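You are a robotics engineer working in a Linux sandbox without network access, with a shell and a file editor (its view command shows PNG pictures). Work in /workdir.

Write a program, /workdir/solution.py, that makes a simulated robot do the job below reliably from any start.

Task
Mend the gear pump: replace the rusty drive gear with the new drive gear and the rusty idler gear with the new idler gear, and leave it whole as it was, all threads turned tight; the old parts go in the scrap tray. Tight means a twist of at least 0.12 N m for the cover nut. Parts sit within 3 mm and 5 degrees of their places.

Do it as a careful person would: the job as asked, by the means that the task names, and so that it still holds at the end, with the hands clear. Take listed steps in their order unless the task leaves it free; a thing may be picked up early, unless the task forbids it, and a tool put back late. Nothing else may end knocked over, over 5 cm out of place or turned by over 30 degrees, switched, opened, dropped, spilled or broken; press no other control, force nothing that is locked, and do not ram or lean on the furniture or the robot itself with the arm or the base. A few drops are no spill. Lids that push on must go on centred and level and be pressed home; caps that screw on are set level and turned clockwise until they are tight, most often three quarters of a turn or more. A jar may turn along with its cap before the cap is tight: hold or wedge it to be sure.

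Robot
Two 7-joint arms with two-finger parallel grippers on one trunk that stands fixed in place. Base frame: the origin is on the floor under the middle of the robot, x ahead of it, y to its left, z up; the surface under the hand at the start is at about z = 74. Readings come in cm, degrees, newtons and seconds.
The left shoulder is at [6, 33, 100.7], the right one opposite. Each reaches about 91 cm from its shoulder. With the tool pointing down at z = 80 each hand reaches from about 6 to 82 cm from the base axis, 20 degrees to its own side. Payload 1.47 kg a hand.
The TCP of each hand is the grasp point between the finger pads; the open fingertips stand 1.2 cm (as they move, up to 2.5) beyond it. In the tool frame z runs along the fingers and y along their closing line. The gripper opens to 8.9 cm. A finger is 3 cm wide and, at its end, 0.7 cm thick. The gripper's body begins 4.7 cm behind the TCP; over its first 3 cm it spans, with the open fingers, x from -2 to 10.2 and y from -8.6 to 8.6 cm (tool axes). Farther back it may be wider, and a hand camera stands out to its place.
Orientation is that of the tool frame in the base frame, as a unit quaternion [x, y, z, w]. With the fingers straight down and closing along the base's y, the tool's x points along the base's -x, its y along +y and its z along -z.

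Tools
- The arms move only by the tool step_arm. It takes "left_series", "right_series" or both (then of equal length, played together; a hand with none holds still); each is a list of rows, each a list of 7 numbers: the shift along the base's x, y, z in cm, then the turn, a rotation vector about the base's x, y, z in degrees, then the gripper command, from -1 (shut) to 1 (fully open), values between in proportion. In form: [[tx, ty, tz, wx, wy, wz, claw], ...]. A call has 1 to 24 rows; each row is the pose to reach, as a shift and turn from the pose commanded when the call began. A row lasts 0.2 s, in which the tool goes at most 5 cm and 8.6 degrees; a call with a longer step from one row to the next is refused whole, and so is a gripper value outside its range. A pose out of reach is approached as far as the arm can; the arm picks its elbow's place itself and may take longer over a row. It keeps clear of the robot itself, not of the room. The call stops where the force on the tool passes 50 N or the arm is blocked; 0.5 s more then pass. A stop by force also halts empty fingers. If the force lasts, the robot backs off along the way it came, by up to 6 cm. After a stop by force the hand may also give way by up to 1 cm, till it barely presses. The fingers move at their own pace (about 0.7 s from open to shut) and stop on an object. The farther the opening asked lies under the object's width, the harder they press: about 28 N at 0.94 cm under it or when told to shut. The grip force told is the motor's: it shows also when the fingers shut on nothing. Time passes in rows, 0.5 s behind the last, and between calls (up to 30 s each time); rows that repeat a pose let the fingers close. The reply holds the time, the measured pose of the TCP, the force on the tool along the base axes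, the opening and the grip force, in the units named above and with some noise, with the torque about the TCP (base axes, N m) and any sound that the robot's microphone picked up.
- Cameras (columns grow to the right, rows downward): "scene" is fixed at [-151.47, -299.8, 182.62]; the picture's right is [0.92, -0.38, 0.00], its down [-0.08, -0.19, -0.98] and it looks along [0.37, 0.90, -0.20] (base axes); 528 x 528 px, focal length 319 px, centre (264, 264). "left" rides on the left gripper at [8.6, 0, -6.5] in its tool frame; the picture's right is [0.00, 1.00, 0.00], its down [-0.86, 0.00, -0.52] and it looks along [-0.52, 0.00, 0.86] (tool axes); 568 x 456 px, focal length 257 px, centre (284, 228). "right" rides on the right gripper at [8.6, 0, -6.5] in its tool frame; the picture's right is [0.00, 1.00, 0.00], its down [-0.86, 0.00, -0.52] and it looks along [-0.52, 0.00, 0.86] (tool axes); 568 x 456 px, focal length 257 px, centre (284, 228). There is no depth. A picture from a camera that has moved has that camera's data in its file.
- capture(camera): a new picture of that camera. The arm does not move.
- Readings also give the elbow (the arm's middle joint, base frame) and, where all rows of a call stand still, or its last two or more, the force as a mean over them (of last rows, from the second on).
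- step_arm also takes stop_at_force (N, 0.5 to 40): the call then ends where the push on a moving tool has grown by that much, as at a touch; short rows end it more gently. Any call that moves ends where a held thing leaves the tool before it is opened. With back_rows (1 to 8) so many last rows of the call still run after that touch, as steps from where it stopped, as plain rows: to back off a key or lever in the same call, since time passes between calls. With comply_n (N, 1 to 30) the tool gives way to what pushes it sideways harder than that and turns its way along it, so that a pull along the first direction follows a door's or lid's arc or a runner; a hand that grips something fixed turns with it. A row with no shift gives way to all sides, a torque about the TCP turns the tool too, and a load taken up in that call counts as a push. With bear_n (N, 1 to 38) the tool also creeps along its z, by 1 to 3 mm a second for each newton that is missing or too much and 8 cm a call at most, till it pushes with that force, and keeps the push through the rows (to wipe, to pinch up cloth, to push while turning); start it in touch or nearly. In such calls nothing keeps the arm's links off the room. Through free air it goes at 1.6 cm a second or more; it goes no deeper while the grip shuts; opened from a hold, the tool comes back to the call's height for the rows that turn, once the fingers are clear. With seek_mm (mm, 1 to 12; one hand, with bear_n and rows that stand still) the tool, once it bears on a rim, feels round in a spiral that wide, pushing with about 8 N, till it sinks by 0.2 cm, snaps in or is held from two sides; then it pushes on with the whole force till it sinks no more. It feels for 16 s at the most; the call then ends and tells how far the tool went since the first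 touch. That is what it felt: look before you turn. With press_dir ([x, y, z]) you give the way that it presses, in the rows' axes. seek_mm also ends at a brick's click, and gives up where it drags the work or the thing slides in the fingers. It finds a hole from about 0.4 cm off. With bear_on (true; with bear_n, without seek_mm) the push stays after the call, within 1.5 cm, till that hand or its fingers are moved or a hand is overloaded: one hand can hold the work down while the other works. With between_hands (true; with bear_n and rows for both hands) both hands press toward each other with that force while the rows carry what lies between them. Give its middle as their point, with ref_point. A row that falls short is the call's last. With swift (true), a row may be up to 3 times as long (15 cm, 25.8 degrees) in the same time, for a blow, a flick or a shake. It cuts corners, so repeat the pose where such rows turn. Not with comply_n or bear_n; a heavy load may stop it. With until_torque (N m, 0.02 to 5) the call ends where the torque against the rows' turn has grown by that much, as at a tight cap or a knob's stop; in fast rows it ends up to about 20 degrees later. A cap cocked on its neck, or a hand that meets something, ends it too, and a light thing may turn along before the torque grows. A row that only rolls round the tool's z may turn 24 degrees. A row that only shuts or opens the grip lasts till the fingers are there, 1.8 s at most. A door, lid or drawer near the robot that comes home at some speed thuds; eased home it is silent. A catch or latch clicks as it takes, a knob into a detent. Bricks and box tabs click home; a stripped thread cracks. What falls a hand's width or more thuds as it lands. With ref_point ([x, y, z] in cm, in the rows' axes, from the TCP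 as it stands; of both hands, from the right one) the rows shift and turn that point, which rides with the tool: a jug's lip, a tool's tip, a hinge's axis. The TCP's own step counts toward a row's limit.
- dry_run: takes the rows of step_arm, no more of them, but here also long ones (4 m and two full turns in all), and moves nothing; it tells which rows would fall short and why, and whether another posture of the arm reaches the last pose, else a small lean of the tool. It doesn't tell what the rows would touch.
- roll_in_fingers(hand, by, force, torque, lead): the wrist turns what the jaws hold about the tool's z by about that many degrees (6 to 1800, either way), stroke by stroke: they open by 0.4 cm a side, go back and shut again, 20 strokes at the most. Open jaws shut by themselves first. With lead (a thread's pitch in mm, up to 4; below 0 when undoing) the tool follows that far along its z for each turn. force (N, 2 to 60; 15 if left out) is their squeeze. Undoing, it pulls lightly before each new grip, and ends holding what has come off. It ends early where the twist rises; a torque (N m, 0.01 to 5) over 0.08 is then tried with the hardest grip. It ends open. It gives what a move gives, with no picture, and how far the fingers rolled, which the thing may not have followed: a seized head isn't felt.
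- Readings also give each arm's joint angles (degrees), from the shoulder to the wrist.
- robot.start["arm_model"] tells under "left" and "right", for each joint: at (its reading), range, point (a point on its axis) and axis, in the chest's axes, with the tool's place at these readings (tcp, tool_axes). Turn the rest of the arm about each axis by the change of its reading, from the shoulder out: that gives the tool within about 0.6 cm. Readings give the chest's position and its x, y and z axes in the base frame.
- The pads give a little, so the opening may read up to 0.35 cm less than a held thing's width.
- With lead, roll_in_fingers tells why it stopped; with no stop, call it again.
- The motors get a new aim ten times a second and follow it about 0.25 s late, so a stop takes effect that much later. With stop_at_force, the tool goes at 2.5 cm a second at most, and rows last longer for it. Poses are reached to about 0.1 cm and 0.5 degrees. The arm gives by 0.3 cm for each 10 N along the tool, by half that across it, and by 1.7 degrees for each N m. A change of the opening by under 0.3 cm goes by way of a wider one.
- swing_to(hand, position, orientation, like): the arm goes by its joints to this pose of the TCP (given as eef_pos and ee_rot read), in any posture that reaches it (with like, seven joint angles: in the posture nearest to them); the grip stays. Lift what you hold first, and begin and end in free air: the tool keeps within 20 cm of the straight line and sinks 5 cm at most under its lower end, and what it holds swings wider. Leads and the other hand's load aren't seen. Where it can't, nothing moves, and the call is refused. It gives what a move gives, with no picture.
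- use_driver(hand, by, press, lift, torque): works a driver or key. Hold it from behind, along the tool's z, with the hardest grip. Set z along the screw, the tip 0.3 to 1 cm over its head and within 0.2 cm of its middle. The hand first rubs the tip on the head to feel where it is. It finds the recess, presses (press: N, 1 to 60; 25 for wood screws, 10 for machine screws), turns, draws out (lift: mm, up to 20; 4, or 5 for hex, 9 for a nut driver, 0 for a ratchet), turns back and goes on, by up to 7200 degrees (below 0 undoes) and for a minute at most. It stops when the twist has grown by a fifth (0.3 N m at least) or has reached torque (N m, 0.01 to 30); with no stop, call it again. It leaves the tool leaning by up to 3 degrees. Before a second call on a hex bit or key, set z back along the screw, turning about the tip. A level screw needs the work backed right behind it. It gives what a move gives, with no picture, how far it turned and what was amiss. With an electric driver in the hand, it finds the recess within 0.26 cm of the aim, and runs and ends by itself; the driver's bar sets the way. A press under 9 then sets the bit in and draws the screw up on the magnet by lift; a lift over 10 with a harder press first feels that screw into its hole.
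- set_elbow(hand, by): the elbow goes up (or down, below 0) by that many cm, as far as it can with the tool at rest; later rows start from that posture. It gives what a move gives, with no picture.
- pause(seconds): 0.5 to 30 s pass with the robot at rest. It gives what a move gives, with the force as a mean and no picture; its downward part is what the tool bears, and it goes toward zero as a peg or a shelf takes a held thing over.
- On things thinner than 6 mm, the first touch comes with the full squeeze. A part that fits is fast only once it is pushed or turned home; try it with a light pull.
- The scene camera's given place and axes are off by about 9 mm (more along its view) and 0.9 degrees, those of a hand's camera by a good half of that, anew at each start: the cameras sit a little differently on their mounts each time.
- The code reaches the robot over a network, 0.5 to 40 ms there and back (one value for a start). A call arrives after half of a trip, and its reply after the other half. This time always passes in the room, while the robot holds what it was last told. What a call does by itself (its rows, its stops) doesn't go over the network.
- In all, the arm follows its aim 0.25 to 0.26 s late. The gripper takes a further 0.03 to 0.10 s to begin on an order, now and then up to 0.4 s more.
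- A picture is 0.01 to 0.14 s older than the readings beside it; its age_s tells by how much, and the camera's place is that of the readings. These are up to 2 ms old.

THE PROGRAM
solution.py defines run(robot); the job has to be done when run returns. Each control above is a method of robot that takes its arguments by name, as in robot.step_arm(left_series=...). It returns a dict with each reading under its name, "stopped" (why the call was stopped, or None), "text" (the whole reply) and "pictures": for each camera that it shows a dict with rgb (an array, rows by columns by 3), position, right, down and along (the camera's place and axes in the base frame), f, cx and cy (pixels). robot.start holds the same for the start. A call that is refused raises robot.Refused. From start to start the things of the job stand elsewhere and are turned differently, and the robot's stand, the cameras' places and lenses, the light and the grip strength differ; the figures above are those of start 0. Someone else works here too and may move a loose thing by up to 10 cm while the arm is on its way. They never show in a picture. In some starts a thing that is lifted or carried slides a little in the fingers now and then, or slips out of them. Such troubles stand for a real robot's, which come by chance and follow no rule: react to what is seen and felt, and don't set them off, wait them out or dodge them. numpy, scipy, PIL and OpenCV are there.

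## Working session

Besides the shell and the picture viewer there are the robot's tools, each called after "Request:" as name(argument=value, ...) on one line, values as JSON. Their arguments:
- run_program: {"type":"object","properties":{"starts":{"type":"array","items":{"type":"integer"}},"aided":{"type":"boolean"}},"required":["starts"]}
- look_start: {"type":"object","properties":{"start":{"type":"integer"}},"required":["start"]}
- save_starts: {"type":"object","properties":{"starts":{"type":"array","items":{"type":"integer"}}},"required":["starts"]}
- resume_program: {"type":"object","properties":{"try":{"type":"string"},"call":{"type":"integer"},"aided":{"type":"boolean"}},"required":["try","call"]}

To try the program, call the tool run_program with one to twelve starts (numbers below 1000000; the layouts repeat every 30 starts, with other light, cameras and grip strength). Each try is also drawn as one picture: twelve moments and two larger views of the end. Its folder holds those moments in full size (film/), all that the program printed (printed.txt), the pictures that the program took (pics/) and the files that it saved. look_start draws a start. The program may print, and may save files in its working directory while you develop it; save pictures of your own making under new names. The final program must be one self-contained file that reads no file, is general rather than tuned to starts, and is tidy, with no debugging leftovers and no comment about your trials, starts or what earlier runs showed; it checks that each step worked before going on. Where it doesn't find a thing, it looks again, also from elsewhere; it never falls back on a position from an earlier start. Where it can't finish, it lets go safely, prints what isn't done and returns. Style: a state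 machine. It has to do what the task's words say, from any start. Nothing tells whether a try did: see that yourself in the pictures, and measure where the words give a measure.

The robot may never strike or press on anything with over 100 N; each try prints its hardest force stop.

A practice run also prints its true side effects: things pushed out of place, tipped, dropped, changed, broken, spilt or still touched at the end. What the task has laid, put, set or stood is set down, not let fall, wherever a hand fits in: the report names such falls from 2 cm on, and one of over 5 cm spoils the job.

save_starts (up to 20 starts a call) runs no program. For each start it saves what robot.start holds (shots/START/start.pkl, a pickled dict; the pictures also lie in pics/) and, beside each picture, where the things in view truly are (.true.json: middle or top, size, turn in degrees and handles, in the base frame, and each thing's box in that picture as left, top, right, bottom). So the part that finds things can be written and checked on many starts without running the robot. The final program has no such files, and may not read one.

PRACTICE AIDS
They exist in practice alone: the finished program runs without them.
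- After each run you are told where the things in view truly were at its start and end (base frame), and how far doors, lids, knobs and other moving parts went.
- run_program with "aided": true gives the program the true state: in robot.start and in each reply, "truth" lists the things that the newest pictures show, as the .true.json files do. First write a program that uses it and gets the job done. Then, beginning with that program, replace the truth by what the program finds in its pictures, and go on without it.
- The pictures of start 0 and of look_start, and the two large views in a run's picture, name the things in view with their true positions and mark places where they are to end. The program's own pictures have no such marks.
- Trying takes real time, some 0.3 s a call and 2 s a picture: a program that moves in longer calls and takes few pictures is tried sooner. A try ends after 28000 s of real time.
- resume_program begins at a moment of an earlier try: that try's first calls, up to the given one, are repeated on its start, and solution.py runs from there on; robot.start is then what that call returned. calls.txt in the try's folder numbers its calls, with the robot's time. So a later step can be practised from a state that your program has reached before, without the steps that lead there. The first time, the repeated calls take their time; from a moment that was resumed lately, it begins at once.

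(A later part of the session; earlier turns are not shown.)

```bash
cd /workdir/dev; cat p5_scene.py p4_hand.py
```

```text
# ---------------------------------------------------------------- the scene

CRUISE_Z = 13.5
Grip = namedtuple("Grip", "tool pinch width clear cost mounts")


def make_grip(pinch, yaw, lean, width, depth, cost=0.0, mounts=True):
    """A grip in a part's frame: the fingertips reach by depth past the point that they pinch."""
    tool = backed(pose(pinch, rot(Z * yaw) @ rot(Y * lean) @ DOWN), fingertip(width) - depth)
    return Grip(tool, pinch, width, width + 1.5, cost, mounts)


@lru_cache(maxsize=None)
def grips(kind):
    """The ways to hold a part. After one that doesn't let it be mounted, it is set down and gripped anew."""
    if kind in ("plate", "cover"):
        by_top = [make_grip(Z * height + Y * aside, yaw, 0, FLANGE_W, 0, cost + 4 * abs(aside))
                  for yaw in (90, 270) for height, cost in ((0.17, 0.0), (0.45, 4.0)) for aside in (0, -1.3, 1.3)]
        upturned = [make_grip(Z * (COVER_H - 0.2), yaw, 180, FLANGE_W, 0, 0.0, False) for yaw in (90, 270)]
        return by_top + upturned * (kind == "cover")
    if kind == "nut":
        by_top = [make_grip(Z * (0.35 + np.sin(np.radians(abs(lean)))), yaw, lean, NUT_FLATS, 0, abs(lean) / 8)
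                  for yaw in range(0, 360, 60) for lean in range(-30, 31, 15)]
        across = [make_grip(Z * 1.7, yaw, lean, 1.85, 0.45, cost, False)
                  for yaw in range(30, 360, 60) for lean, cost in ((75, 6.0), (-75, 14.0))]
        return by_top + across
    floor = TEETH_H / 2 + (0.5 if kind == "drive" else 0.3)
    heights = {lean: floor + np.abs(compass(lean)) @ (0.8, 1.2, 0) for lean in range(-45, 46, 15)}
    by_top = [make_grip(Z * height, yaw, lean, 2 * SHAFT_R, 0.8, abs(lean) / 20)
              for yaw in range(0, 360, 15) for lean, height in heights.items()]
    across = [make_grip(Z * height, yaw, lean, width, depth, cost + 4 * (lean != 60), False)
              for height, width, depth, cost in ((-0.3, 4.0, 1.2, 1.0), (-2.9, 2 * SHAFT_R, 0.9, 4.0))
              for yaw in range(15, 360, 30) for lean in (60, 75, 90, 105, 120, -75, -90, -105, -120)]
    return by_top + across


END_GRIPS = [Grip(backed(pose((0, -4.2 * end, COVER_H / 2), rot(X * -90 * end) @ rot(Z * roll)), fingertip(COVER_H)),
                  np.array((0, -5.5 * end, COVER_H / 2)), COVER_H, COVER_H + 2.5, 0.0, False)
             for end in (1, -1) for roll in (0, 180)]


class Part:
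    """A loose part. Its pose is in the base frame, or in the tool's frame while a hand holds it.

    It is in one of these: pump, stud (a nut not yet tight), bench (set aside), tray, loose, hand or lost.
    """

    def __init__(self, name, kind, seat, fitted=True):
        self.name, self.kind, self.model, self.seat = name, kind, MODELS[kind], seat
        self.pose, self.where = (seat, "pump") if fitted else (None, "lost")
        self.is_gear, self.is_flat = kind in GEAR_TOP, kind in ("plate", "cover")
        self.is_rusty = self.is_gear and fitted
        self.least_agreement = 0.29 if self.is_gear else 0.35 if self.is_flat else 0.4
        self.missed, self.fumbles, self.dragged = 0, [], np.zeros(3)

    @property
    def middle(self):
        return apply(self.pose, np.zeros(3) if self.is_gear else Z * self.model.solids[0].z1 / 2)

    @property
    def height(self):
        """How far over its seat in the pump the part is."""
        return self.pose[2, 3] - self.seat[2, 3]

    def fumbled(self, tool):
        """Whether a grip with the tool about here has failed before."""
        return any(np.linalg.norm((tool - old)[:3, 3]) < 1.0 and abs(tool[:3, 1] @ old[:3, 1]) > 0.94
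                   for old in self.fumbles)

    def guises(self, place):
        """The poses that are as good as this one: either end of a nut on its side may become its top."""
        on_side = self.kind == "nut" and abs(place[2, 2]) < 0.7
        return [place, place @ pose(Z * NUT_H, rot(X * 180))] if on_side else [place]

    def spins(self, place):
        """A pose turned about the part's axis in small steps: through a tooth, a face, or a few degrees."""
        step = 5 if self.is_gear else 2 if self.is_flat else 10
        return [spun(place, step * k) for k in (0, 1, -1, 2, -2, 3)]

    def turns(self, tilt):
        """The ways to hold the part with its axis so far from upright, when the tool only pitches and yaws."""
        level = DOWN @ self.pose[:3, :3]
        ways = [swing(level[:, 2], rot(Y * angle) @ Z) @ level for angle in {tilt, -tilt}]
        ways = [way for way in ways if angle_between(way @ self.pose[2, :3], -Z) < LEAN_LIMIT]
        return [rot(Z * yaw) @ way for way in ways for yaw in range(0, 360, 30)]


class Scene:
    """What is known of the bench and the things on it."""
    NEAR = 2.0

    def __init__(self):
        self.level = 74.0
        self.pump, self.fixtures, self.parts, self.bare, self.inland = None, {}, [], None, None

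    def set_pump(self, pump):
        """Lay out the parts of the closed pump, and the two new gears that are yet to be found."""
        self.pump, self.level = pump, pump[2, 3]
        self.nuts = [Part("cover nut", "nut", pump @ pose((0, y, LID_Z))) for y in (STUD_Y, -STUD_Y)]
        self.cover = Part("pump cover", "cover", pump @ pose(Z * (DECK_Z + PLATE_H)))
        self.plate = Part("wear plate", "plate", pump @ pose(Z * DECK_Z))
        seats = {"drive": pump @ pose((0, BORE_Y, DECK_Z - TEETH_H / 2)),
                 "idler": pump @ pose((0, -BORE_Y, DECK_Z - TEETH_H / 2), rot(Z * 15))}
        self.rusty = [Part(f"rusty {kind} gear", kind, seat) for kind, seat in seats.items()]
        self.new = [Part(f"new {kind} gear", kind, seat, fitted=False) for kind, seat in seats.items()]
        self.parts = [*self.nuts, self.cover, self.plate, *self.rusty, *self.new]

    def placed(self, without=None):
        return [p for p in self.parts if p is not without and p.where not in ("hand", "lost")]

    def things(self, without=None):
        """The model and pose of all that stands on the bench."""
        return ([(MODELS["body"], self.pump)] * (self.pump is not None)
                + [(MODELS[name], where) for name, where in self.fixtures.items()]
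                + [(p.model, p.pose) for p in self.placed(without)])

    def gaps(self, shape, tools, without=None):
        """How near a shape comes to the bench and to each thing, over some poses of the tool."""
        points = np.vstack([apply(tool, shape) for tool in tools])
        return np.array([min(points[:, 2].min() - self.level, self.NEAR)]
                        + [model.gap(apply(inv(where), points), self.NEAR) for model, where in self.things(without)])

    def crowding(self, shape, tools):
        """A cost for coming near things; infinite for touching one."""
        gaps = self.gaps(shape, tools)
        return np.inf if gaps.min() < 0.08 else (0.5 / (gaps + 0.25) - 0.5 / (self.NEAR + 0.25)).sum()

    def rise_to_cruise(self, shape, tool):
        """How far the tool has to go up to be over all that stands on the bench, but for the leaflet."""
        return max(0.0, self.level + CRUISE_Z - apply(tool, shape)[:, 2].min())

    def over_pump(self, spot, margin=0.0):
        return bool((np.abs(apply(inv(self.pump), spot)[:2]) < np.add((5.0, 8.5), margin)).all())

    def room_in_tray(self, points):
        """How far the points are inside the tray's walls."""
        return ((6.1, 8.6) - np.abs(apply(inv(self.fixtures["tray"]), points)[:, :2]).max(0)).min()

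    def floors(self, spot, radius):
        """The heights of the level surfaces near a spot, on which a fallen part may lie."""
        heights = [0.0]
        if self.over_pump(spot, radius):
            heights += [1.0, DECK_Z + PLATE_H * (self.plate.where == "pump") + COVER_H * (self.cover.where == "pump")]
        for name, height in (("tray", TRAY_FLOOR), ("rack", 3.5)):
            if MODELS[name].gap(apply(inv(self.fixtures[name]), [spot + Z * 0.2]), radius) < radius / 2:
                heights.append(height)
        return heights

    def could_rest(self, part, place):
        """Whether a small part at this pose would lie on something, and not inside the pump or a fixture."""
        solid = [(MODELS[name], where) for name, where in self.fixtures.items()]
        if part.kind == "nut" and flat_distance(place[:3, 3], part.seat[:3, 3]) > 0.45 or place[2, 3] < self.level + 4:
            solid.append((MODELS["body"], self.pump))
        middle = apply(place, [Z * NUT_H / 2 * (part.kind == "nut")])
        inside = any(model.gap(apply(inv(where), middle), 1.0) < -model.margin for model, where in solid)
        return self.gaps(part.model.corners, [place], part).min() < 0.6 and not inside

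    def move_fixture(self, name, place):
        """Note a new pose of a loose fixture and of what lies in it; returns whether it differs much from the last."""
        old, corners = self.fixtures[name], MODELS[name].corners
        place = self.fixtures[name] = spun(place, 180 * (place[:3, 0] @ old[:3, 0] < 0))
        for part in self.parts:
            if part.where == name:
                part.pose = place @ inv(old) @ part.pose
        return np.abs(apply(place, corners) - apply(old, corners)).max() > 0.8

    def drags(self, part):
        """The best few level shifts that take a part into the open, each with a cost."""
        shape, ways = apply(part.pose, part.model.corners) + Z * 0.2, []
        before = self.gaps(shape, [np.eye(4)], part)
        for toward in range(0, 360, 30):
            gaps = [self.gaps(shape, [pose(far * compass(toward))], part) for far in (1, 2.5, 4, 5.5, 7)]
            pushing = (before.clip(None, 0.3) - np.min(gaps[:4], axis=0)).clip(0).sum()
            end = part.middle + 5 * compass(toward)
            hemmed_in = sum((12 - model.gap(apply(inv(where), [end]), 12)) ** 2 / 30
                            for model, where in self.things(part) if np.ptp(model.corners) > 15)
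            near_edge = max(0.0, 12 - self.inland[tuple(bench_cells(end))])
            back_again = 2 * max(0.0, -compass(toward) @ part.dragged)
            cost = 10 * pushing - np.sum(gaps) / 2 + hemmed_in + near_edge + back_again
            ways.append((cost, 4.5 * compass(toward)))
        return sorted(ways, key=lambda way: way[0])[:6]

    def whereabouts(self, part):
        """What it means for the job that a part has been found in its present pose."""
        off = inv(part.seat) @ part.pose
        if np.hypot(*off[:2, 3]) < 0.45 and off[2, 2] > 0.99 and off[2, 3] < (1.15 if part.kind == "nut" else 0.4):
            return "stud" if part.kind == "nut" else "pump"
        if part.is_gear:
            inside = self.room_in_tray(apply(part.pose, part.model.corners)) > -0.3
            return "tray" if part.is_rusty and inside else "loose"
        upright = part.pose[2, 2] > 0.999 and part.pose[2, 3] < self.level + 0.3
        in_the_open = self.gaps(part.model.corners, [part.pose], part)[1:].min() > 0.95 * self.NEAR
        return "bench" if upright and in_the_open else "loose"

    def seats(self, part):
        """The poses in which a part fits. An idler's teeth have to go between those of the drive gear."""
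        if part.is_flat:
            return [part.seat]
        mesh = -heading(self.new[0].pose[:3, 0]) + heading(self.pump[:3, 0]) if part.kind == "idler" else 0.0
        return [spun(part.seat, mesh + angle) for angle in range(0, 360, 30)]

    def open_bench(self, things):
        """For each cell of the bench grid, how far it is from these things and from all that isn't bare wood."""
        free = (self.bare > 0).astype(np.uint8)
        for model, where in things:
            cv2.fillConvexPoly(free, hull(bench_cells(apply(where, model.corners))[:, ::-1]).astype(np.int32), 0)
        return 0.5 * ndimage.distance_transform_edt(free)

    def free_places(self, part, turn, shoulders):
        """The best few poses with this turn for a part on bare bench, within reach and off the edge, with costs."""
        grid, tall = bench_grid(self.level), [thing for thing in self.things() if np.ptp(thing[0].corners[:, 2]) > 3]
        clear = np.minimum(self.open_bench(tall), 1.5 * self.open_bench(self.things()))
        for gear in self.placed():
            if gear.is_gear and gear.where == "loose":
                berth = 4 if gear.pose[2, 2] > 0.9 else 7
                clear = np.minimum(clear, np.linalg.norm((grid - gear.pose[:3, 3])[..., :2], axis=2) - berth)
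        roomy = clear[::3, ::3] > 2.5
        spots, inland = grid[::3, ::3][roomy], self.inland[::3, ::3][roomy]
        cells = bench_cells(spots[:, None] + part.model.corners @ turn.T)
        room = clear[cells[..., 0], cells[..., 1]].min(1)
        reach = np.array([np.linalg.norm((spots - shoulder)[:, :2], axis=1) for shoulder in shoulders])
        costs = (np.linalg.norm(spots - self.pump[:3, 3], axis=1) / 8 - room.clip(0, 6 if part.is_flat else 7.5)
                 + (reach.max(0) - 55).clip(0) / 3 + (36 - reach.min(0)).clip(0) / 2
                 + (22 - inland).clip(0) / 2)
        return [(costs[k], resting(part.model, turn, spots[k])) for k in np.argsort(costs)
                if room[k] > 2.5 and reach[:, k].max() < 65][:12:4]

    def tray_places(self, gear, turn):
        """The best few poses with this turn for a gear on the tray's floor, each with a cost.

        The first gear leaves room for the second.
        """
        tray, places = self.fixtures["tray"], []
        near = [p for p in self.placed() if flat_distance(p.pose[:3, 3], tray[:3, 3]) < 15]
        floor = np.array([(x, y, TRAY_FLOOR) for x in np.arange(-3, 3.1, 1.5) for y in np.arange(-5.6, 5.7, 1.4)])
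        for spot in apply(tray, floor):
            place = resting(gear.model, turn, spot)
            fallen = np.vstack([apply(p, gear.model.corners) for p in (place, laid_flat(place))])
            walls = self.room_in_tray(fallen)
            if walls > 0.4:
                room = min([walls] + [p.model.gap(apply(inv(p.pose), fallen), 4) - 0.3 for p in near])
                apart = np.linalg.norm(apply(tray, floor)[:, None, :2] - fallen[:, :2], axis=2).min(1)
                left = np.minimum(apart, ((6.1, 8.6) - np.abs(floor[:, :2])).min(1)).max()
                selfish = 3 * max(0.0, 4.2 - left) * all(p.where != "tray" for p in near)
                places.append((1 / max(room, 0.2) + 4 * max(0.0, 0.2 - room) + selfish, place))
        return sorted(places, key=lambda p: p[0])[:2]


def laid_flat(place):
    return pose(place[:3, 3], swing(place[:3, 2], place[:3, 2] * (1, 1, 0)) @ place[:3, :3])

# ------------------------------------------------------------------- motion

DOWN = np.diag([-1.0, 1.0, -1.0])
FULL_OPENING = 8.9
ARM_LENGTH, WRIST_BACK, WRIST_ASIDE = 64.8, 24.7, 7.6
TWIST_LIMIT, LEAN_LIMIT = 150.0, 64.0
ROW_SHIFT, ROW_TURN, ROW_ROLL = 4.5, 8.0, 23.0


class Trouble(Exception):
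    """A step did not work out; the state machine looks again and decides what to do."""


class NoWay(Trouble):
    """No hand can get to where it is needed."""


def leaning(toward, angle):
    """The rotation vector that points the fingers so many degrees toward a level direction."""
    return np.cross(unit([toward[0], toward[1], 0.0]), Z) * angle


def backed(tool, distance):
    return shifted(tool, -distance * tool[:3, 2])


def lifted(p, height):
    return shifted(p, Z * height)


def shares(count):
    """The ends of so many equal steps from 0 to 1."""
    count = max(1, int(np.ceil(count - 1e-6)))
    return np.arange(1, count + 1) / count


def difference(goal, p):
    """The shift and turn that take a pose to a goal."""
    return np.r_[goal[:3, 3] - p[:3, 3], rotvec(goal @ inv(p))]


def nearest_on_way(poses, tool):
    way = [nudged(a, difference(b, a) * f) for a, b in zip(poses, poses[1:]) for f in (0, *shares(20))]
    return min(way, key=lambda p: np.linalg.norm(difference(tool, p) * (1, 1, 1, 0.1, 0.1, 0.1)))


@lru_cache(maxsize=None)
def hand_points(opening):
    """Points all over the fingers, the gripper's body, its camera and the wrist, in the tool's frame."""
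    mix = shares(4)[:, None, None, None]
    fingers = [(block[:, None] * mix + block[None] * (1 - mix)).reshape(-1, 3) for block in finger_blocks(opening)]
    span = 6.3 + 0.26 * opening
    body = np.mgrid[-2:2:3j, -span:span:11j, -7.7:-4.7:2j].reshape(3, -1).T
    camera = np.mgrid[3:10.4:6j, -2.6:2.6:4j, -10:-4.7:3j].reshape(3, -1).T
    plug = np.mgrid[-5.6:-3:2j, -1.9:1.9:3j, -11.5:-7.8:2j].reshape(3, -1).T
    wrist = np.array([(x, y, z) for x, y in circle(4.8, corners=16) for z in np.arange(-9, -27, -2.5)])
    points = np.vstack([*fingers, body, camera, plug, wrist])
    return points[np.unique(np.round(points / 0.45), axis=0, return_index=True)[1]]


class Hand:
    """One arm with its gripper and camera.

    Its twist is the roll of the tool from the middle of the wrist's range, where the camera
    points away from the shoulder.
    """

    def __init__(self, robot, side, readings):
        self.robot, self.side, self.readings = robot, side, readings
        self.sign = 1 if side == "left" else -1
        self.shoulder = np.array([6.0, 33.0 * self.sign, 0.0]) + readings["chest position"]
        self.mount = Mount()
        self.aim, self.asked, self.settled = self.tool, self.opening, True
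        self.part, self.grip, self.deliveries = None, None, 0
        self.parked, self.adrift, self.view = False, False, None

    def read(self, name):
        return np.array(self.readings[f"{self.side}_{name}"], float)

    @property
    def tool(self):
        return pose(self.read("eef_pos"), Rotation.from_quat(self.read("ee_rot")).as_matrix())

    @property
    def opening(self):
        return float(self.read("opening"))

    @property
    def force(self):
        """The force on the tool, as a mean where the last call gave one."""
        return self.read("mean force" if f"{self.side}_mean force" in self.readings else "contact_force")

    def note(self, reply):
        self.readings.update(reply)

    def check_load(self, way=()):
        """Notice a part that has left the fingers; it will have done so about two rows back along the way."""
        if self.part and self.opening < self.grip.width - 0.6:
            part, self.part, way = self.part, None, [*way, self.tool]
            row = np.argmin([self.miss(p)[0] for p in way[:-1]] or [0])
            part.pose, part.where = way[max(0, row - 2)] @ part.pose, "lost"
            raise Trouble(f"the {part.name} slipped out of the fingers")

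    def rest(self):
        if not self.settled:
            self.note(self.robot.pause(seconds=0.5))
            self.settled = True
            self.check_load()

    def look(self):
        self.rest()
        self.view = View(self.robot.capture(camera=self.side)["pictures"][self.side], self.mount, self.opening)
        return self.view

    def shape(self, opening):
        """Points on the hand and on what it holds, in the tool's frame."""
        if self.part:
            return np.vstack([hand_points(self.grip.width), apply(self.part.pose, self.part.model.corners)])
        return hand_points(round(opening, 1))

    def posed(self, place, twist, lean=(0, 0, 0)):
        """The tool at a place with a twist, leaning from straight down by a level rotation vector."""
        return pose(place, rot(lean) @ rot(Z * (heading(place - self.shoulder) + 180 + twist)) @ DOWN)

    def twist_and_lean(self, tool):
        lean = swing(-Z, tool[:3, 2])
        yaw = heading((lean.T @ tool[:3, :3] @ DOWN)[:, 0])
        return wrap(yaw - 180 - heading(tool[:3, 3] - self.shoulder)), rotvec(lean)

    def spare_reach(self, tool):
        """How much farther the arm could stretch at this pose."""
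        axis, out = tool[:3, 2], tool[:3, 3] - WRIST_BACK * tool[:3, 2] - self.shoulder
        return ARM_LENGTH - np.linalg.norm(out - WRIST_ASIDE * unit(out - (out @ axis) * axis))

    def strain(self, *tools):
        """How awkward it is to go from here to these poses; infinite if they are out of reach."""
        twist, lean = self.twist_and_lean(tools[0])
        spare = min(self.spare_reach(tool) for tool in tools)
        if abs(twist) > TWIST_LIMIT or spare < 0.5 or np.linalg.norm(lean) > LEAN_LIMIT:
            return np.inf
        turn = abs(twist - self.twist_and_lean(self.aim)[0])
        camera_under = max(0.0, -tools[0][2, 0])
        stretched_or_folded = max(0.0, 4 - spare, spare - 34)
        return turn / 300 + (twist / 200) ** 2 + lean @ lean / 40 ** 2 + 3 * camera_under + 0.4 * stretched_or_folded

    def serves(self, place):
        """Whether the hand can work at this pose with its fingers straight down."""
        return flat_distance(place[:3, 3], self.shoulder) < 66

    def path(self, *stations):
        """Poses a row apart along straight lines between stations, with the wrist within its range."""
        poses = []
        for start, goal in zip(stations, stations[1:]):
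            (twist, lean0), (twist1, lean1) = self.twist_and_lean(start), self.twist_and_lean(goal)
            turn, shift = twist1 - twist, goal[:3, 3] - start[:3, 3]
            if np.linalg.norm(rotvec(goal @ inv(start))) < 20:
                turn = wrap(turn)

            def at(share, rolled):
                return self.posed(start[:3, 3] + shift * share, twist + rolled, lean0 + (lean1 - lean0) * share)

            for count in range(len(shares(np.linalg.norm(shift) / ROW_SHIFT)), 99):
                gliding = np.clip(turn, -4.0 * count, 4.0 * count)
                leg = [at(f, gliding * f) for f in (0, *shares(count))]
                if all(np.linalg.norm(rotvec(b @ inv(a))) < ROW_TURN for a, b in zip(leg, leg[1:])):
                    break
            roll, middle = turn - gliding, count // 2
            rolling = [spun(leg[middle], -roll * f) for f in shares(abs(roll) / ROW_ROLL) if roll]
            poses += leg[1:middle + 1] + rolling + [spun(p, -roll) for p in leg[middle + 1:]]
        return poses

    def rows(self, poses, openings=None):
        rows, turn = [], np.zeros(3)
        for p, opening in zip(poses, openings or [self.asked] * len(poses)):
            short = rotvec(p @ inv(self.aim))
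            turn = min(short, short - 360 * unit(short), key=lambda t: np.linalg.norm(t - turn))
            claw = np.clip(2 * opening / FULL_OPENING - 1, -1, 1)
            rows.append([float(v) for v in (*(p[:3, 3] - self.aim[:3, 3]), *turn, claw)])
        return rows

    def miss(self, goal):
        return np.linalg.norm(goal[:3, 3] - self.tool[:3, 3]), np.linalg.norm(rotvec(goal @ inv(self.tool)))

    def send(self, poses, openings=None, **options):
        """Play up to 24 poses as rows; returns why the call was stopped, or None."""
        reply = self.robot.step_arm(**{f"{self.side}_series": self.rows(poses, openings)}, **options)
        dropped_in_full_swing = "left the tool" in (reply["stopped"] or "")
        self.note(self.robot.pause(seconds=0.5) if dropped_in_full_swing else reply)
        self.asked = openings[-1] if openings else self.asked
        way, (off, askew) = [self.aim, *poses], self.miss(poses[-1])
        astray = reply["stopped"] or (off > 0.3 or askew > 0.9 if self.adrift else off > 0.7 or askew > 3)
        if not astray:
            self.aim = poses[-1]
        elif "row's line" in (reply["stopped"] or ""):
            self.aim = nearest_on_way(way, self.tool)
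        else:
            self.aim = self.tool
        self.settled = len(poses) > 2 and all(np.allclose(p, poses[-1]) for p in poses[-3:]) and not astray
        self.parked = False
        self.check_load(way)
        return reply["stopped"]

    def can_follow(self, poses):
        sparse = poses[::-1][::1 + len(poses) // 24][::-1]
        return "every row is in reach" in self.robot.dry_run(**{f"{self.side}_series": self.rows(sparse)})

    def move(self, *stations):
        """Go along straight lines through free air."""
        poses = self.path(self.aim, *stations)
        while poses:
            batch, poses = poses[:24], poses[24:]
            stopped = self.send(batch)
            off, askew = self.miss(batch[-1])
            if stopped or not self.adrift and (off > 0.9 or askew > 4):
                raise Trouble(f"the {self.side} hand fell {off:.1f} cm and {askew:.0f} degrees short ({stopped})")
        self.adrift = False

    def raise_elbow(self):
        """Bring the elbow back up if it has swung out sideways."""
        _, lift, swivel = np.sin(np.radians(self.read("joint angles")[:3]))
        if abs(lift * swivel) > 0.3:
            self.note(self.robot.set_elbow(hand=self.side, by=15))
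            self.check_load()

    def untangle(self, goal):
        """Go to a pose high in free air by the joints, into the plain elbow-up posture."""
        like = [-self.sign * heading(goal[:3, 3] - self.shoulder), 15, 0, 100, 0, 70,
                self.sign * self.twist_and_lean(goal)[0]]
        try:
            self.note(self.robot.swing_to(hand=self.side, position=goal[:3, 3].tolist(), like=[float(j) for j in like],
                                          orientation=Rotation.from_matrix(goal[:3, :3]).as_quat().tolist()))
        except self.robot.Refused:
            return self.move(goal)
        self.aim = goal if self.miss(goal)[0] < 0.7 else self.tool
        self.settled = self.parked = False
        self.check_load()

    def feel(self, goal, force, pace=0.3):
        """Go slowly to a pose, pace cm a row; returns whether something was touched on the way."""
        step = difference(goal, self.aim)
        count = max(np.linalg.norm(step[:3]) / pace, np.linalg.norm(step[3:]) / ROW_TURN)
        poses = [nudged(self.aim, step * f) for f in shares(count)]
        return any(self.send(poses[k:k + 24], stop_at_force=force) for k in range(0, len(poses), 24))

    def seek(self, force):
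        """Press the held part down and feel round until it sinks. That leaves the arm's own aim in doubt."""
        self.send([self.aim] * 2, bear_n=force, seek_mm=4, press_dir=[0, 0, -1])
        self.aim, self.adrift = self.tool, True

    def slide(self, way, force):
        """Shift the tool slowly while it presses down. That too leaves the arm's own aim in doubt."""
        poses = [shifted(self.aim, way * f) for f in (0, 0, 0, *shares(np.linalg.norm(way) / 0.3))]
        self.send(poses, bear_n=force, press_dir=[0, 0, -1], stop_at_force=force + 12)
        self.aim, self.adrift = self.tool, True

    def set_fingers(self, opening):
        self.send([self.aim] * 2, [opening] * 2)

    def take(self, part, grip, lying):
        """Shut the fingers on a part that lies at a pose."""
        self.set_fingers(0.0)
        if abs(self.opening - grip.width) > 0.35:
            found = self.opening
            self.set_fingers(grip.clear)
            raise Trouble(f"the fingers shut to {found:.1f} cm on the {part.name}, not to {grip.width:.1f}")
        left_free_by_pads = difference(inv(self.tool) @ lying, inv(grip.tool)) * (1, 0, 1, 0, 1, 0)
        part.pose, part.where = nudged(inv(grip.tool), left_free_by_pads), "hand"
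        self.part, self.grip, self.deliveries = part, grip, 0

    def release(self, where):
        part, self.part = self.part, None
        part.pose, part.where = self.tool @ part.pose, where
        self.set_fingers(self.grip.clear)
```

```bash
cd /workdir/dev; cat p2_vision.py p3_find.py
```

```text
# ------------------------------------------------------------------- vision

CAMERA = pose((8.64, -0.03, -6.52), np.array([[0, 1, 0], [-0.856, 0, -0.517], [-0.517, 0, 0.856]]).T)
CAMERA[:3, :3] = rot(rotvec(CAMERA))


def fingertip(opening):
    """How far the fingertips stand beyond the tool's grasp point."""
    return float(np.interp(opening, [0, 2, 4, 5, 6, 7, 8, 8.9], [2.47, 2.5, 2.41, 2.29, 2.11, 1.88, 1.58, 1.24]))


def sample(image, uv):
    uv = np.asarray(uv, np.float32)
    flat = uv.reshape(-1, 2)
    padded = np.zeros((-(-max(len(flat), 1) // 256) * 256, 2), np.float32)
    padded[:len(flat)] = flat
    out = cv2.remap(image, padded.reshape(-1, 256, 2), None, cv2.INTER_LINEAR, borderMode=cv2.BORDER_REPLICATE)
    return out.reshape(-1, *image.shape[2:])[:len(flat)].reshape(*uv.shape[:-1], *image.shape[2:])


class Mount:
    """How a hand camera truly sits, relative to the place that the robot reports for it."""

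    def __init__(self):
        self.error = np.eye(4)
        self.known = False


class View:
    """One picture of a hand camera."""
    BINS = 8

    def __init__(self, picture, mount, opening):
        self.rgb = np.ascontiguousarray(picture["rgb"])
        self.smooth = cv2.GaussianBlur(self.rgb.astype(np.float32), (0, 0), 0.7)
        self.focal = picture["f"]
        self.centre = np.array([picture["cx"], picture["cy"]]) - 0.5
        axes = np.array([picture["right"], picture["down"], picture["along"]]).T
        self.reported = pose(picture["position"], rot(rotvec(axes)))
        self.tool = self.reported @ inv(CAMERA)
        self.mount, self.opening = mount, opening
        self.open_sky = self._beside_fingers()
        red, green, blue = np.moveaxis(np.log(cv2.GaussianBlur(self.smooth, (0, 0), 0.8) + 8), 2, 0)
        self.warmth, self.purple = red - blue, red + blue - 2 * green
        self.smooth *= 160 / max(np.percentile(self.smooth[..., 1][self.open_sky > 0], 70), 60)

    @property
    def camera(self):
        return self.reported @ self.mount.error

    def pixels(self, points):
        """Where points given in the camera's frame lie in the picture."""
        return self.focal * points[..., :2] / np.maximum(points[..., 2:], 0.5) + self.centre

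    def project(self, points):
        return self.pixels(apply(inv(self.camera), points))

    def cast(self, uv, level):
        """Where the rays through pixels meet a level plane."""
        uv = np.asarray(uv, float)
        rays = np.concatenate([(uv - self.centre) / self.focal, np.ones((*uv.shape[:-1], 1))], -1)
        rays = rays @ self.camera[:3, :3].T
        eye = self.camera[:3, 3]
        return eye + rays * (level - eye[2]) / np.minimum(rays[..., 2:], -0.05)

    def usable(self, uv):
        return sample(self.open_sky, uv) > 0

    def _beside_fingers(self):
        mask = np.full(self.rgb.shape[:2], 255, np.uint8)
        to_camera = inv(CAMERA @ self.mount.error)
        for block in finger_blocks(self.opening):
            corners = self.pixels(apply(to_camera, block))
            cv2.fillConvexPoly(mask, np.round(hull(corners)).astype(np.int32), 0)
        mask[[0, -1]], mask[:, [0, -1]], mask[-14:] = 0, 0, 0
        margin = 7 if self.mount.known else 21
        return (cv2.erode(mask, np.ones((margin, margin), np.uint8)) > 0).astype(np.uint8)

    @cached_property
    def wood(self):
        """The pixels that have the colour of the bench top."""
        likely = (self.open_sky > 0) & (self.warmth > 0.35) & (np.abs(self.purple) < 0.3)
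        if not likely.any():
            return likely
        warmth, purple = np.median(self.warmth[likely]), np.median(self.purple[likely])
        like = (self.warmth > 0.7 * warmth) & (np.abs(self.purple - purple * self.warmth / warmth) < 0.16)
        return like & (self.open_sky > 0)

    @cached_property
    def plain(self):
        """The pixels of bench-top colour that lie on no edge."""
        shade = cv2.GaussianBlur(np.log(self.smooth + 20), (0, 0), 0.9)
        slope = np.dstack([cv2.Sobel(shade, cv2.CV_32F, *d, scale=0.125) for d in ((1, 0), (0, 1))])
        return self.wood & (np.linalg.norm(slope, axis=2) < 0.07)

    def covered(self, things, margin):
        """The pixels that lie on or near these things."""
        mask = np.zeros(self.rgb.shape[:2], np.uint8)
        for model, where in things:
            for solid in model.solids:
                uv = self.project(apply(where, solid.corners))
                cv2.fillConvexPoly(mask, np.round(hull(uv)).astype(np.int32), 1)
        return cv2.dilate(mask, np.ones((2 * margin + 1, 2 * margin + 1), np.uint8)) > 0

    def apart_from(self, things):
        """The same picture with these things blanked out."""
        rest = copy(self)
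        rest.open_sky = self.open_sky * ~self.covered(things, 3)
        return rest

    @lru_cache(maxsize=12)
    def responses(self, blur):
        """For each edge direction, how much a pixel looks like it lies on such an edge (0 on average)."""
        gx, gy = (cv2.Sobel(self.smooth, cv2.CV_32F, *d, scale=0.125) for d in ((1, 0), (0, 1)))
        xx, yy, xy = (gx * gx).sum(2), (gy * gy).sum(2), (gx * gy).sum(2)
        twice = np.arctan2(2 * xy, xx - yy)
        strength = (xx + yy) / (xx + yy + 7.0 ** 2) * self.open_sky
        agree = (np.cos(twice - 2 * np.pi * k / self.BINS) for k in range(self.BINS))
        return np.array([cv2.GaussianBlur((strength * a).astype(np.float32), (0, 0), blur) for a in agree], np.float16)

    def outline(self, model, placed, others=()):
        """The model's visible edge points, with their pixels and the edge's normal there."""
        to_camera = inv(self.camera) @ placed
        points, tangents = model.edges(inv(to_camera)[:3, 3], self.focal)
        seen = apply(to_camera, points)[:, 2] > 2
        for other, where in others:
            local = inv(where) @ placed
            seen &= ~other.hides(apply(local, points), apply(inv(where), self.camera[:3, 3]))
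        uv = self.pixels(apply(to_camera, points))
        run = unit(self.pixels(apply(to_camera, points + 0.01 * tangents)) - uv)
        return points[seen], uv[seen], np.c_[-run[seen, 1], run[seen, 0]]

    def nearest_edges(self, uv, normals, reach):
        """Along each normal, the offset of the best edge within reach, and its quality from 0 to 1."""
        s = np.arange(-reach - 1.0, reach + 1.01, 0.5)
        across = np.c_[-normals[:, 1], normals[:, 0]]
        line = uv[:, None] + s[None, :, None] * normals[:, None]
        left, middle, right = (sample(self.smooth, line + k * across[:, None]) for k in (-1, 0, 1))
        profile = (left + middle + right) / 3
        slope = np.linalg.norm(profile[:, 2:] - profile[:, :-2], axis=2)
        skew = np.linalg.norm(right - left, axis=2)[:, 2:-2] / 2
        before, here, after = slope[:, :-2], slope[:, 1:-1], slope[:, 2:]
        quality = here ** 2 / (here ** 2 + 6.0 ** 2 + 4 * skew ** 2) * ((here >= before) & (here > after))
        worth = quality * here ** 0.25 * np.exp(-0.5 * (s[2:-2] / (0.7 * reach)) ** 2)
        k, best = np.arange(len(uv)), worth.argmax(1)
        bend = np.minimum(before[k, best] - 2 * here[k, best] + after[k, best], -1e-6)
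        offset = s[2:-2][best] + (0.25 * (before[k, best] - after[k, best]) / bend).clip(-0.25, 0.25)
        return offset, quality[k, best] * self.usable(uv) * self.usable(uv + offset[:, None] * normals)


def finger_blocks(opening):
    """Convex blocks that enclose each finger and its links, in the tool's frame."""
    gap, tip = opening / 2, fingertip(opening)
    sections = [[(gap, gap + 0.6, 1.1, tip), (gap, gap + 0.65, 1.5, tip - 0.7), (gap, gap + 0.7, 1.5, tip - 5.6)],
                [(gap + 0.5, gap + 1.15, 1.2, tip - 1.7), (gap + 0.5, gap + 1.3, 1.2, tip - 5.6)],
                [(gap + 0.7, gap + 1.8, 1.4, tip - 4.5), (gap + 0.5, gap + 2.2, 1.4, tip - 5.6),
                 (1.2 + 0.33 * gap, 0.45 * gap + 5.6, 1.4, -6.5)]]
    return [np.array([(sx * x, side * y, z) for y0, y1, x, z in section for y in (y0, y1) for sx in (1, -1)])
            for section in sections for side in (1, -1)]


def adjust(model, views, place, slack, reaches, others=(), first=0.0):
    """Find the numbers q for which the model at place(q, view) lies on the pictures' edges.

    slack tells how far each number may be from 0. Returns q and the share of edges that agree.
    """
    slack = np.asarray(slack, float)
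    q = np.zeros(len(slack)) + first
    steps = np.diag(np.minimum(slack, 1.0) * 1e-3)
    for reach in reaches:
        matches = []
        for view in views:
            points, uv, normals = view.outline(model, place(q, view), others)
            offset, quality = view.nearest_edges(uv, normals, reach)
            k = quality > 0.15
            matches.append((view, points[k], uv[k] + offset[k, None] * normals[k], normals[k], quality[k]))

        def misses(at):
            return np.concatenate([((v.pixels(apply(inv(v.camera) @ place(at, v), p)) - goal) * n).sum(1)
                                   for v, p, goal, n, _ in matches])

        quality = np.concatenate([m[4] for m in matches])
        miss = misses(q)
        slopes = np.stack([(misses(q + d) - miss) / d.sum() for d in steps], 1)
        change = np.zeros(len(q))
        for _ in range(4):
            weight = quality / (1 + ((miss + slopes @ change) / (0.3 * reach)) ** 2) ** 2
            normal = slopes.T @ (slopes * weight[:, None]) + np.diag(slack ** -2.0)
            change = -np.linalg.solve(normal, slopes.T @ (weight * miss) + q / slack ** 2)
        q = q + change
    return q, agreement(model, views, lambda view: place(q, view), others)


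def agreement(model, views, place, others=()):
    """The share of the model's visible edges that the pictures confirm."""
    good, count = 0.0, 0.0
    for view in views:
        _, uv, normals = view.outline(model, place(view), others)
        offset, quality = view.nearest_edges(uv, normals, 2.0)
        good += (quality * np.exp(-0.5 * (offset / 0.9) ** 2)).sum()
        count += view.usable(uv).sum() + 0.1 * len(uv)
    return good / max(count, 20.0)


FREE = (1.0, 1.0, 1.0, 10.0, 10.0, 10.0)
LEVEL = (1.0, 1.0, 0.02, 0.05, 0.05, 10.0)
SEATED = (0.03, 0.03, 0.5, 0.3, 0.3, 10.0)


def fit(model, views, start, slack=FREE, reaches=(4, 3, 2, 2, 1.5), others=(), held=False):
    """Refine a part's pose: in the base frame, or in the tool's frame if it is held."""
    def place(q, view):
        return view.tool @ nudged(start, q) if held else nudged(start, q)

    q, score = adjust(model, views, place, slack, reaches, others)
    return nudged(start, q), score


def best_fit(model, views, starts, slack, others=(), held=False):
    """The best of the fits from several starts, with a slight preference for the first."""
    found = [fit(model, views, start, slack, (3, 2, 2, 1.5), others, held) for start in starts]
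    return max(found, key=lambda f: f[1] + (0.05 if held else 0.02) * (f is found[0]))

# ----------------------------------------------------------- finding things

def search(model, views, starts, radius, step, blur, others=(), plane=(X, Y)):
    """Slide the model over a grid round each start pose; the best pose for each, best first."""
    span = np.arange(-round(radius / step), round(radius / step) + 1) * step
    grid = np.array([(x, y) for x in span for y in span if np.hypot(x, y) <= radius + 1e-6]) @ np.array(plane)
    found = []
    for start in starts:
        total = np.zeros(len(grid))
        for view in views:
            points, _, normals = view.outline(model, start, others)
            thin = slice(None, None, 1 + len(points) // 160)
            to_camera = inv(view.camera)
            local = apply(to_camera @ start, points[thin]).astype(np.float32)
            uv = view.pixels(local + (grid @ to_camera[:3, :3].T).astype(np.float32)[:, None])
            maps = view.responses(blur)
            u, v = (np.rint(uv[..., k]).clip(0, maps.shape[2 - k] - 1).astype(int) for k in (0, 1))
            bins = np.rint(np.arctan2(normals[thin, 1], normals[thin, 0]) / np.pi * view.BINS).astype(int)
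            total += maps[bins % view.BINS, v, u].sum(1, np.float32) * thin.step / np.sqrt(len(points) + 20)
        found.append((total.max(), shifted(start, grid[total.argmax()])))
    return [p for _, p in sorted(found, key=lambda f: -f[0])]


def home_in(model, views, starts, radius, slack=LEVEL):
    """Search a large thing coarsely, then finely; returns its pose and the agreement."""
    found = []
    for rough in search(model, views, starts, radius, 0.8, 3.5)[:3]:
        near = [nudged(rough, np.r_[0, 0, 0, Z * a]) for a in (-6, -3, 0, 3, 6)]
        found.append(fit(model, views, search(model, views, near, 1.5, 0.3, 2.0)[0], slack, (6, 4, 3, 2, 2)))
    return max(found, key=lambda f: f[1])


def find_pump(view, level):
    """Poses for the pump, from green patches that have bench round them, each with a score."""
    green = cv2.morphologyEx(((view.purple < -0.2) & ~view.wood & (view.open_sky > 0)).astype(np.uint8),
                             cv2.MORPH_OPEN, np.ones((2, 2)))
    _, _, stats, middles = cv2.connectedComponentsWithStats(green)
    ring = np.c_[circle(11.0), np.zeros(36)]
    found, tried = [], []
    for k in 1 + np.argsort(-stats[1:, cv2.CC_STAT_AREA])[:30]:
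        spot = view.cast(middles[k], level + 3.5) - Z * 3.5
        among_wood = sample(view.wood.astype(np.uint8), view.project(spot + ring)).mean()
        if among_wood > 0.35 and len(tried) < 4 and all(flat_distance(spot, s) > 4 for s in tried):
            tried.append(spot)
            starts = [pose(spot + Z * z, rot(Z * yaw)) for yaw in range(0, 360, 15) for z in (-0.6, 0.6)]
            where, score = home_in(MODELS["pump"], [view], starts, 6.5, (1, 1, 0.5, 0.5, 0.5, 10))
            found.append((pose(np.r_[where[:2, 3], level], rot(Z * heading(where[:3, 0]))), score))
    return found


def find_fixture(name, views, centre, radius):
    """Find the tray, the rack or the leaflet; returns its pose and the agreement."""
    yaws, tilt = (range(-42, 43, 6), -63) if name == "leaflet" else (range(-90, 90, 9), 0)
    return home_in(MODELS[name], views, [pose(centre, rot(Z * yaw) @ rot(Y * tilt)) for yaw in yaws], radius)


BENCH_X, BENCH_Y = np.arange(20, 95, 0.5), np.arange(-55, 85, 0.5)


def bench_grid(level):
    return np.stack([*np.meshgrid(BENCH_X, BENCH_Y, indexing="ij"), np.full((len(BENCH_X), len(BENCH_Y)), level)], -1)


def bench_cells(points):
    cells = np.rint((points[..., :2] - (BENCH_X[0], BENCH_Y[0])) / 0.5).astype(int)
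    return cells.clip(0, (len(BENCH_X) - 1, len(BENCH_Y) - 1))


def bare_bench(views, level):
    """For each cell of the bench grid, how far the pictures show bare wood all round it."""
    grid = bench_grid(level)
    bare = np.any([sample(ndimage.binary_erosion(v.wood, iterations=2).astype(np.uint8), v.project(grid))
                   for v in views], axis=0)
    return 0.5 * ndimage.distance_transform_edt(np.pad(bare, 1))[1:-1, 1:-1]


def inland(bare):
    """For each cell of the bench grid, how far it is from the bench's edge; 0 off the bench."""
    regions, _ = ndimage.label(bare > 1.0)
    cells = np.argwhere(regions == 1 + np.bincount(regions.ravel(), minlength=2)[1:].argmax())
    top = cv2.fillConvexPoly(np.zeros(bare.shape, np.uint8), hull(cells[:, ::-1]).astype(np.int32), 1)
    return 0.5 * ndimage.distance_transform_edt(top)


def strangers(views, known, level, bench):
    """Spots on the bench where a small thing shows that isn't one of the known ones, plainest first."""
    grid, masks = bench_grid(level), []
    for view in views:
        pixels = np.dstack(np.indices(view.open_sky.shape)[::-1])
        cells = bench_cells(view.cast(pixels, level))
        sees = (view.open_sky > 0) & ~view.covered(known, 3) & (bench[cells[..., 0], cells[..., 1]] > 0)
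        odd = cv2.morphologyEx((sees & ~view.plain).astype(np.uint8), cv2.MORPH_OPEN, np.ones((2, 2)))
        _, labels, stats, middles = cv2.connectedComponentsWithStats(odd)
        scale = np.linalg.norm(view.cast(middles, level + 3) - view.camera[:3, 3], axis=1) / view.focal
        small = (stats[:, 2:4].max(1) * scale < 18) & (scale < 0.25)
        sees &= (odd == 0) | small[labels]
        masks.append(np.dstack([sees & (odd > 0), sees]).astype(np.float32))
    strength = np.zeros(grid.shape[:2])
    for height in (1.0, 2.2, 3.6, 4.8):
        total = sum(sample(m, v.project(grid + Z * height)) for v, m in zip(views, masks))
        odd, seen = np.moveaxis(cv2.GaussianBlur(total, (0, 0), 1.8), 2, 0)
        strength = np.maximum(strength, odd / (seen + 1.5) * (bench > 0))
    peaks = np.argwhere((strength == ndimage.maximum_filter(strength, 13)) & (strength > 0.15))
    spots = []
    for i, j in sorted(peaks, key=lambda p: -strength[tuple(p)]):
        if all(flat_distance(grid[i, j], s) > 3 for s in spots):
            spots.append(grid[i, j])
    return spots


def resting(model, turn, spot):
    """The pose of a part so turned that rests on the level of the spot."""
    return pose(spot - Z * (model.corners @ turn[2]).min(), turn)


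def evidence(model, views, placed, others):
    """How much more the pictures confirm of a part's edges than chance would."""
    total = 0.0
    for view in views:
        _, uv, normals = view.outline(model, placed, others)
        offset, quality = view.nearest_edges(uv, normals, 2.5)
        total += (quality * np.exp(-0.5 * (offset / 1.3) ** 2) - 0.3 * view.usable(uv)).sum()
    return total


def settle(model, views, rough, spins, others):
    """Refine a roughly known pose in any attitude; returns the pose and the agreement."""
    near = [nudged(spun(rough, spin), np.r_[0, 0, 0, Z * a]) for a in (-5, 0, 5) for spin in spins]
    return fit(model, views, search(model, views, near, 0.6, 0.15, 1.3, others)[0], others=others)


def find_gear(views, spot, radius, others):
    """Search a gear near a spot, standing, leaning or lying; returns its kind, its pose and the agreement."""
    core = MODELS["gear"]
    standing = [pose(spot + Z * GEAR_FOOT, rot(Z * phase)) for phase in range(0, 30, 6)]
    lying = [pose(spot + Z * height, rot(Z * yaw) @ rot(Y * tilt) @ rot(Z * 15))
             for tilt, height, end in ((58, 2.2, 360), (73, 2.2, 360), (90, 2.0, 180)) for yaw in range(0, end, 15)]
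    found = [fit(core, views, p, LEVEL, others=others) for p in search(core, views, standing, radius, 0.2, 1.3)[:2]]
    found += [settle(core, views, p, (-10, 0, 10), others) for p in search(core, views, lying, radius, 0.3, 1.6)[:8]]
    best = max(found, key=lambda f: f[1])[0]
    stands = best[2, 2] > 0.99
    ways = []
    for kind in GEAR_TOP:
        for start in [best] if stands else [best, best @ pose(turn=rot(Y * 180))]:
            place, score = fit(MODELS[kind], views, start, LEVEL if stands else FREE, (2, 2, 1.5), others)
            sunk = max(0.0, spot[2] - 0.3 - apply(place, MODELS[kind].corners)[:, 2].min())
            ways.append((evidence(MODELS[kind], views, place, others) - 100 * sunk, kind, place, score))
    return max(ways, key=lambda way: way[0])[1:]


def colour_fits(views, part, place):
    """Whether what lies at this pose has the part's colour: rust is redder than the bench, bronze more yellow."""
    def against_bench(channel, points):
        pairs = [(value, np.median(getattr(view, channel)[view.wood]))
                 for view in views for uv in [view.project(apply(place, points))]
                 for value in sample(getattr(view, channel), uv)[view.usable(uv)]]
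        return np.median(pairs or [(0, 0)], axis=0)

    if part.is_gear:
        core = [(x, y, z) for x, y in circle(0.5, corners=8) for z in (-2, -0.7, 0, 0.7, 2)]
        own, bench = against_bench("purple", core)
        return (own > bench + 0.18) == part.is_rusty
    if part.is_flat:
        own, bench = against_bench("warmth", [(x, y, 1.2) for x in (-1.5, 1.5) for y in (-3.6, -2, 0, 2, 3.6)])
        return (own > 0.7 * bench) == (part.kind == "plate")
    return True


def find_nut(views, spot, radius, others):
    """Search a nut near a spot, upright or on its side; returns its pose and the agreement."""
    model = MODELS["nut"]
    upright = [pose(spot, rot(Z * yaw)) for yaw in range(0, 60, 10)]
    on_side = [resting(model, rot(Z * yaw) @ rot(X * 90), spot) for yaw in range(0, 180, 10)]
    starts = [p for ways in (upright, on_side) for p in search(model, views, ways, radius, 0.15, 1.3, others)[:3]]
    return max((fit(model, views, p, LEVEL, others=others) for p in starts), key=lambda f: f[1])


def spot_flat(model, views, spot, radius, others):
    """The level pose near a spot in which the plate or the cover best explains the edges of no other thing."""
    rest = [view.apart_from(others) for view in views]
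    rough = search(model, rest, [pose(spot, rot(Z * yaw)) for yaw in range(0, 180, 8)], radius, 0.6, 3.0)
    return max((home_in(model, rest, [p], 0.8) for p in rough[:5]), key=lambda f: f[1])[0]


def find_flat(model, views, spot, radius, others):
    """Search the plate or the cover near a spot, lying flat or propped up; returns its pose and the agreement."""
    level = spot_flat(model, views, spot, radius, others)
    flat = fit(model, views, level, LEVEL, others=others)
    tilted = [resting(model, level[:3, :3] @ rot(compass(toward) * 8), level[:3, 3]) for toward in range(0, 360, 90)]
    found = [fit(model, views, p, FREE, (6, 5, 4, 3, 2, 2, 1.5), others) for p in tilted]
    if max(score for _, score in found + [flat]) < 0.45:
        found.append(find_cocked(model, views, [level], others))
    flat_top = level[2, 3] + model.corners[:, 2].max()
    propped = [f for f in found if apply(f[0], model.corners)[:, 2].max() > flat_top + 0.5]
    return max([flat] + propped, key=lambda f: f[1] + 0.04 * (f is flat))


def right_way_round(views, cover):
    """Which of the four poses that share this one's outline the cover truly has.

    On top it has a dark shaft seal over the drive gear and a plain boss over the idler; underneath, two dark bores.
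    """
    def shade(radius, y, height):
        ring = apply(cover, np.c_[circle(radius, 0, y, 12), np.full(12, COVER_H + height)])
        return np.median([value for view in views for uv in [view.project(ring)]
                          for value in sample(view.smooth[..., 1], uv)[view.usable(uv)]] or [1.0])

    if all(shade(0.45, y, 0.1) < 0.62 * shade(1.9, y, 0) for y in (BORE_Y, -BORE_Y)):
        return cover @ pose(Z * COVER_H, rot(Y * 180))
    return spun(cover, 180 * (shade(0.8, BORE_Y, 0.4) > shade(0.8, -BORE_Y, 0.4)))


def find_cocked(model, views, places, others):
    """Search a part that lies tilted over one of these poses; returns its pose and the agreement."""
    tilts = [np.zeros(3)] + [compass(toward) * tilt for tilt in (10, 22) for toward in range(0, 360, 45)]
    starts = [nudged(place, np.r_[Z * height, tilt]) for place in places for tilt in tilts for height in range(6)]
    rough = search(model, views, starts, 4.0, 0.35, 2.0, others)[:8]
    return max((settle(model, views, p, (-5, 0, 5), others) for p in rough), key=lambda f: f[1])


def calibrate(views, pump):
    """Work out a camera's mount from pictures of the closed pump; returns the pump's pose and the agreement."""
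    model, mount = MODELS["pump"], views[0].mount
    slack = np.array([0.5, 0.5, 0.8, 1, 1, 1, 1, 1, 0.3, 0.01, 0.01, 5])
    corners = np.array([(x, y, z) for x in (-3, 3) for y in (-7, 7) for z in (0, 8)], float)
    mount.error = np.eye(4)

    def place(q, view):
        return view.camera @ inv(view.camera @ nudged(np.eye(4), q[:6])) @ nudged(pump, q[6:])

    seen = []
    for view in views:
        starts = search(model, [view], [shifted(pump, Z * z) for z in (-1.2, -0.6, 0, 0.6, 1.2)], 2.0, 0.2, 2.0)
        looks, _ = max((fit(model, [view], p, reaches=(6, 4, 3, 2, 2)) for p in starts[:3]), key=lambda f: f[1])
        seen.append(view.project(apply(looks, corners)))

    def misses(q):
        return np.r_[np.ravel([v.project(apply(place(q, v), corners)) - uv for v, uv in zip(views, seen)]), q / slack]

    first = least_squares(misses, np.zeros(12), loss="cauchy").x
    q, score = adjust(model, views, place, slack, (4, 3, 2, 2, 1.5, 1.5), first=first)
    mount.error = nudged(np.eye(4), q[:6])
    return nudged(pump, q[6:]), score
```

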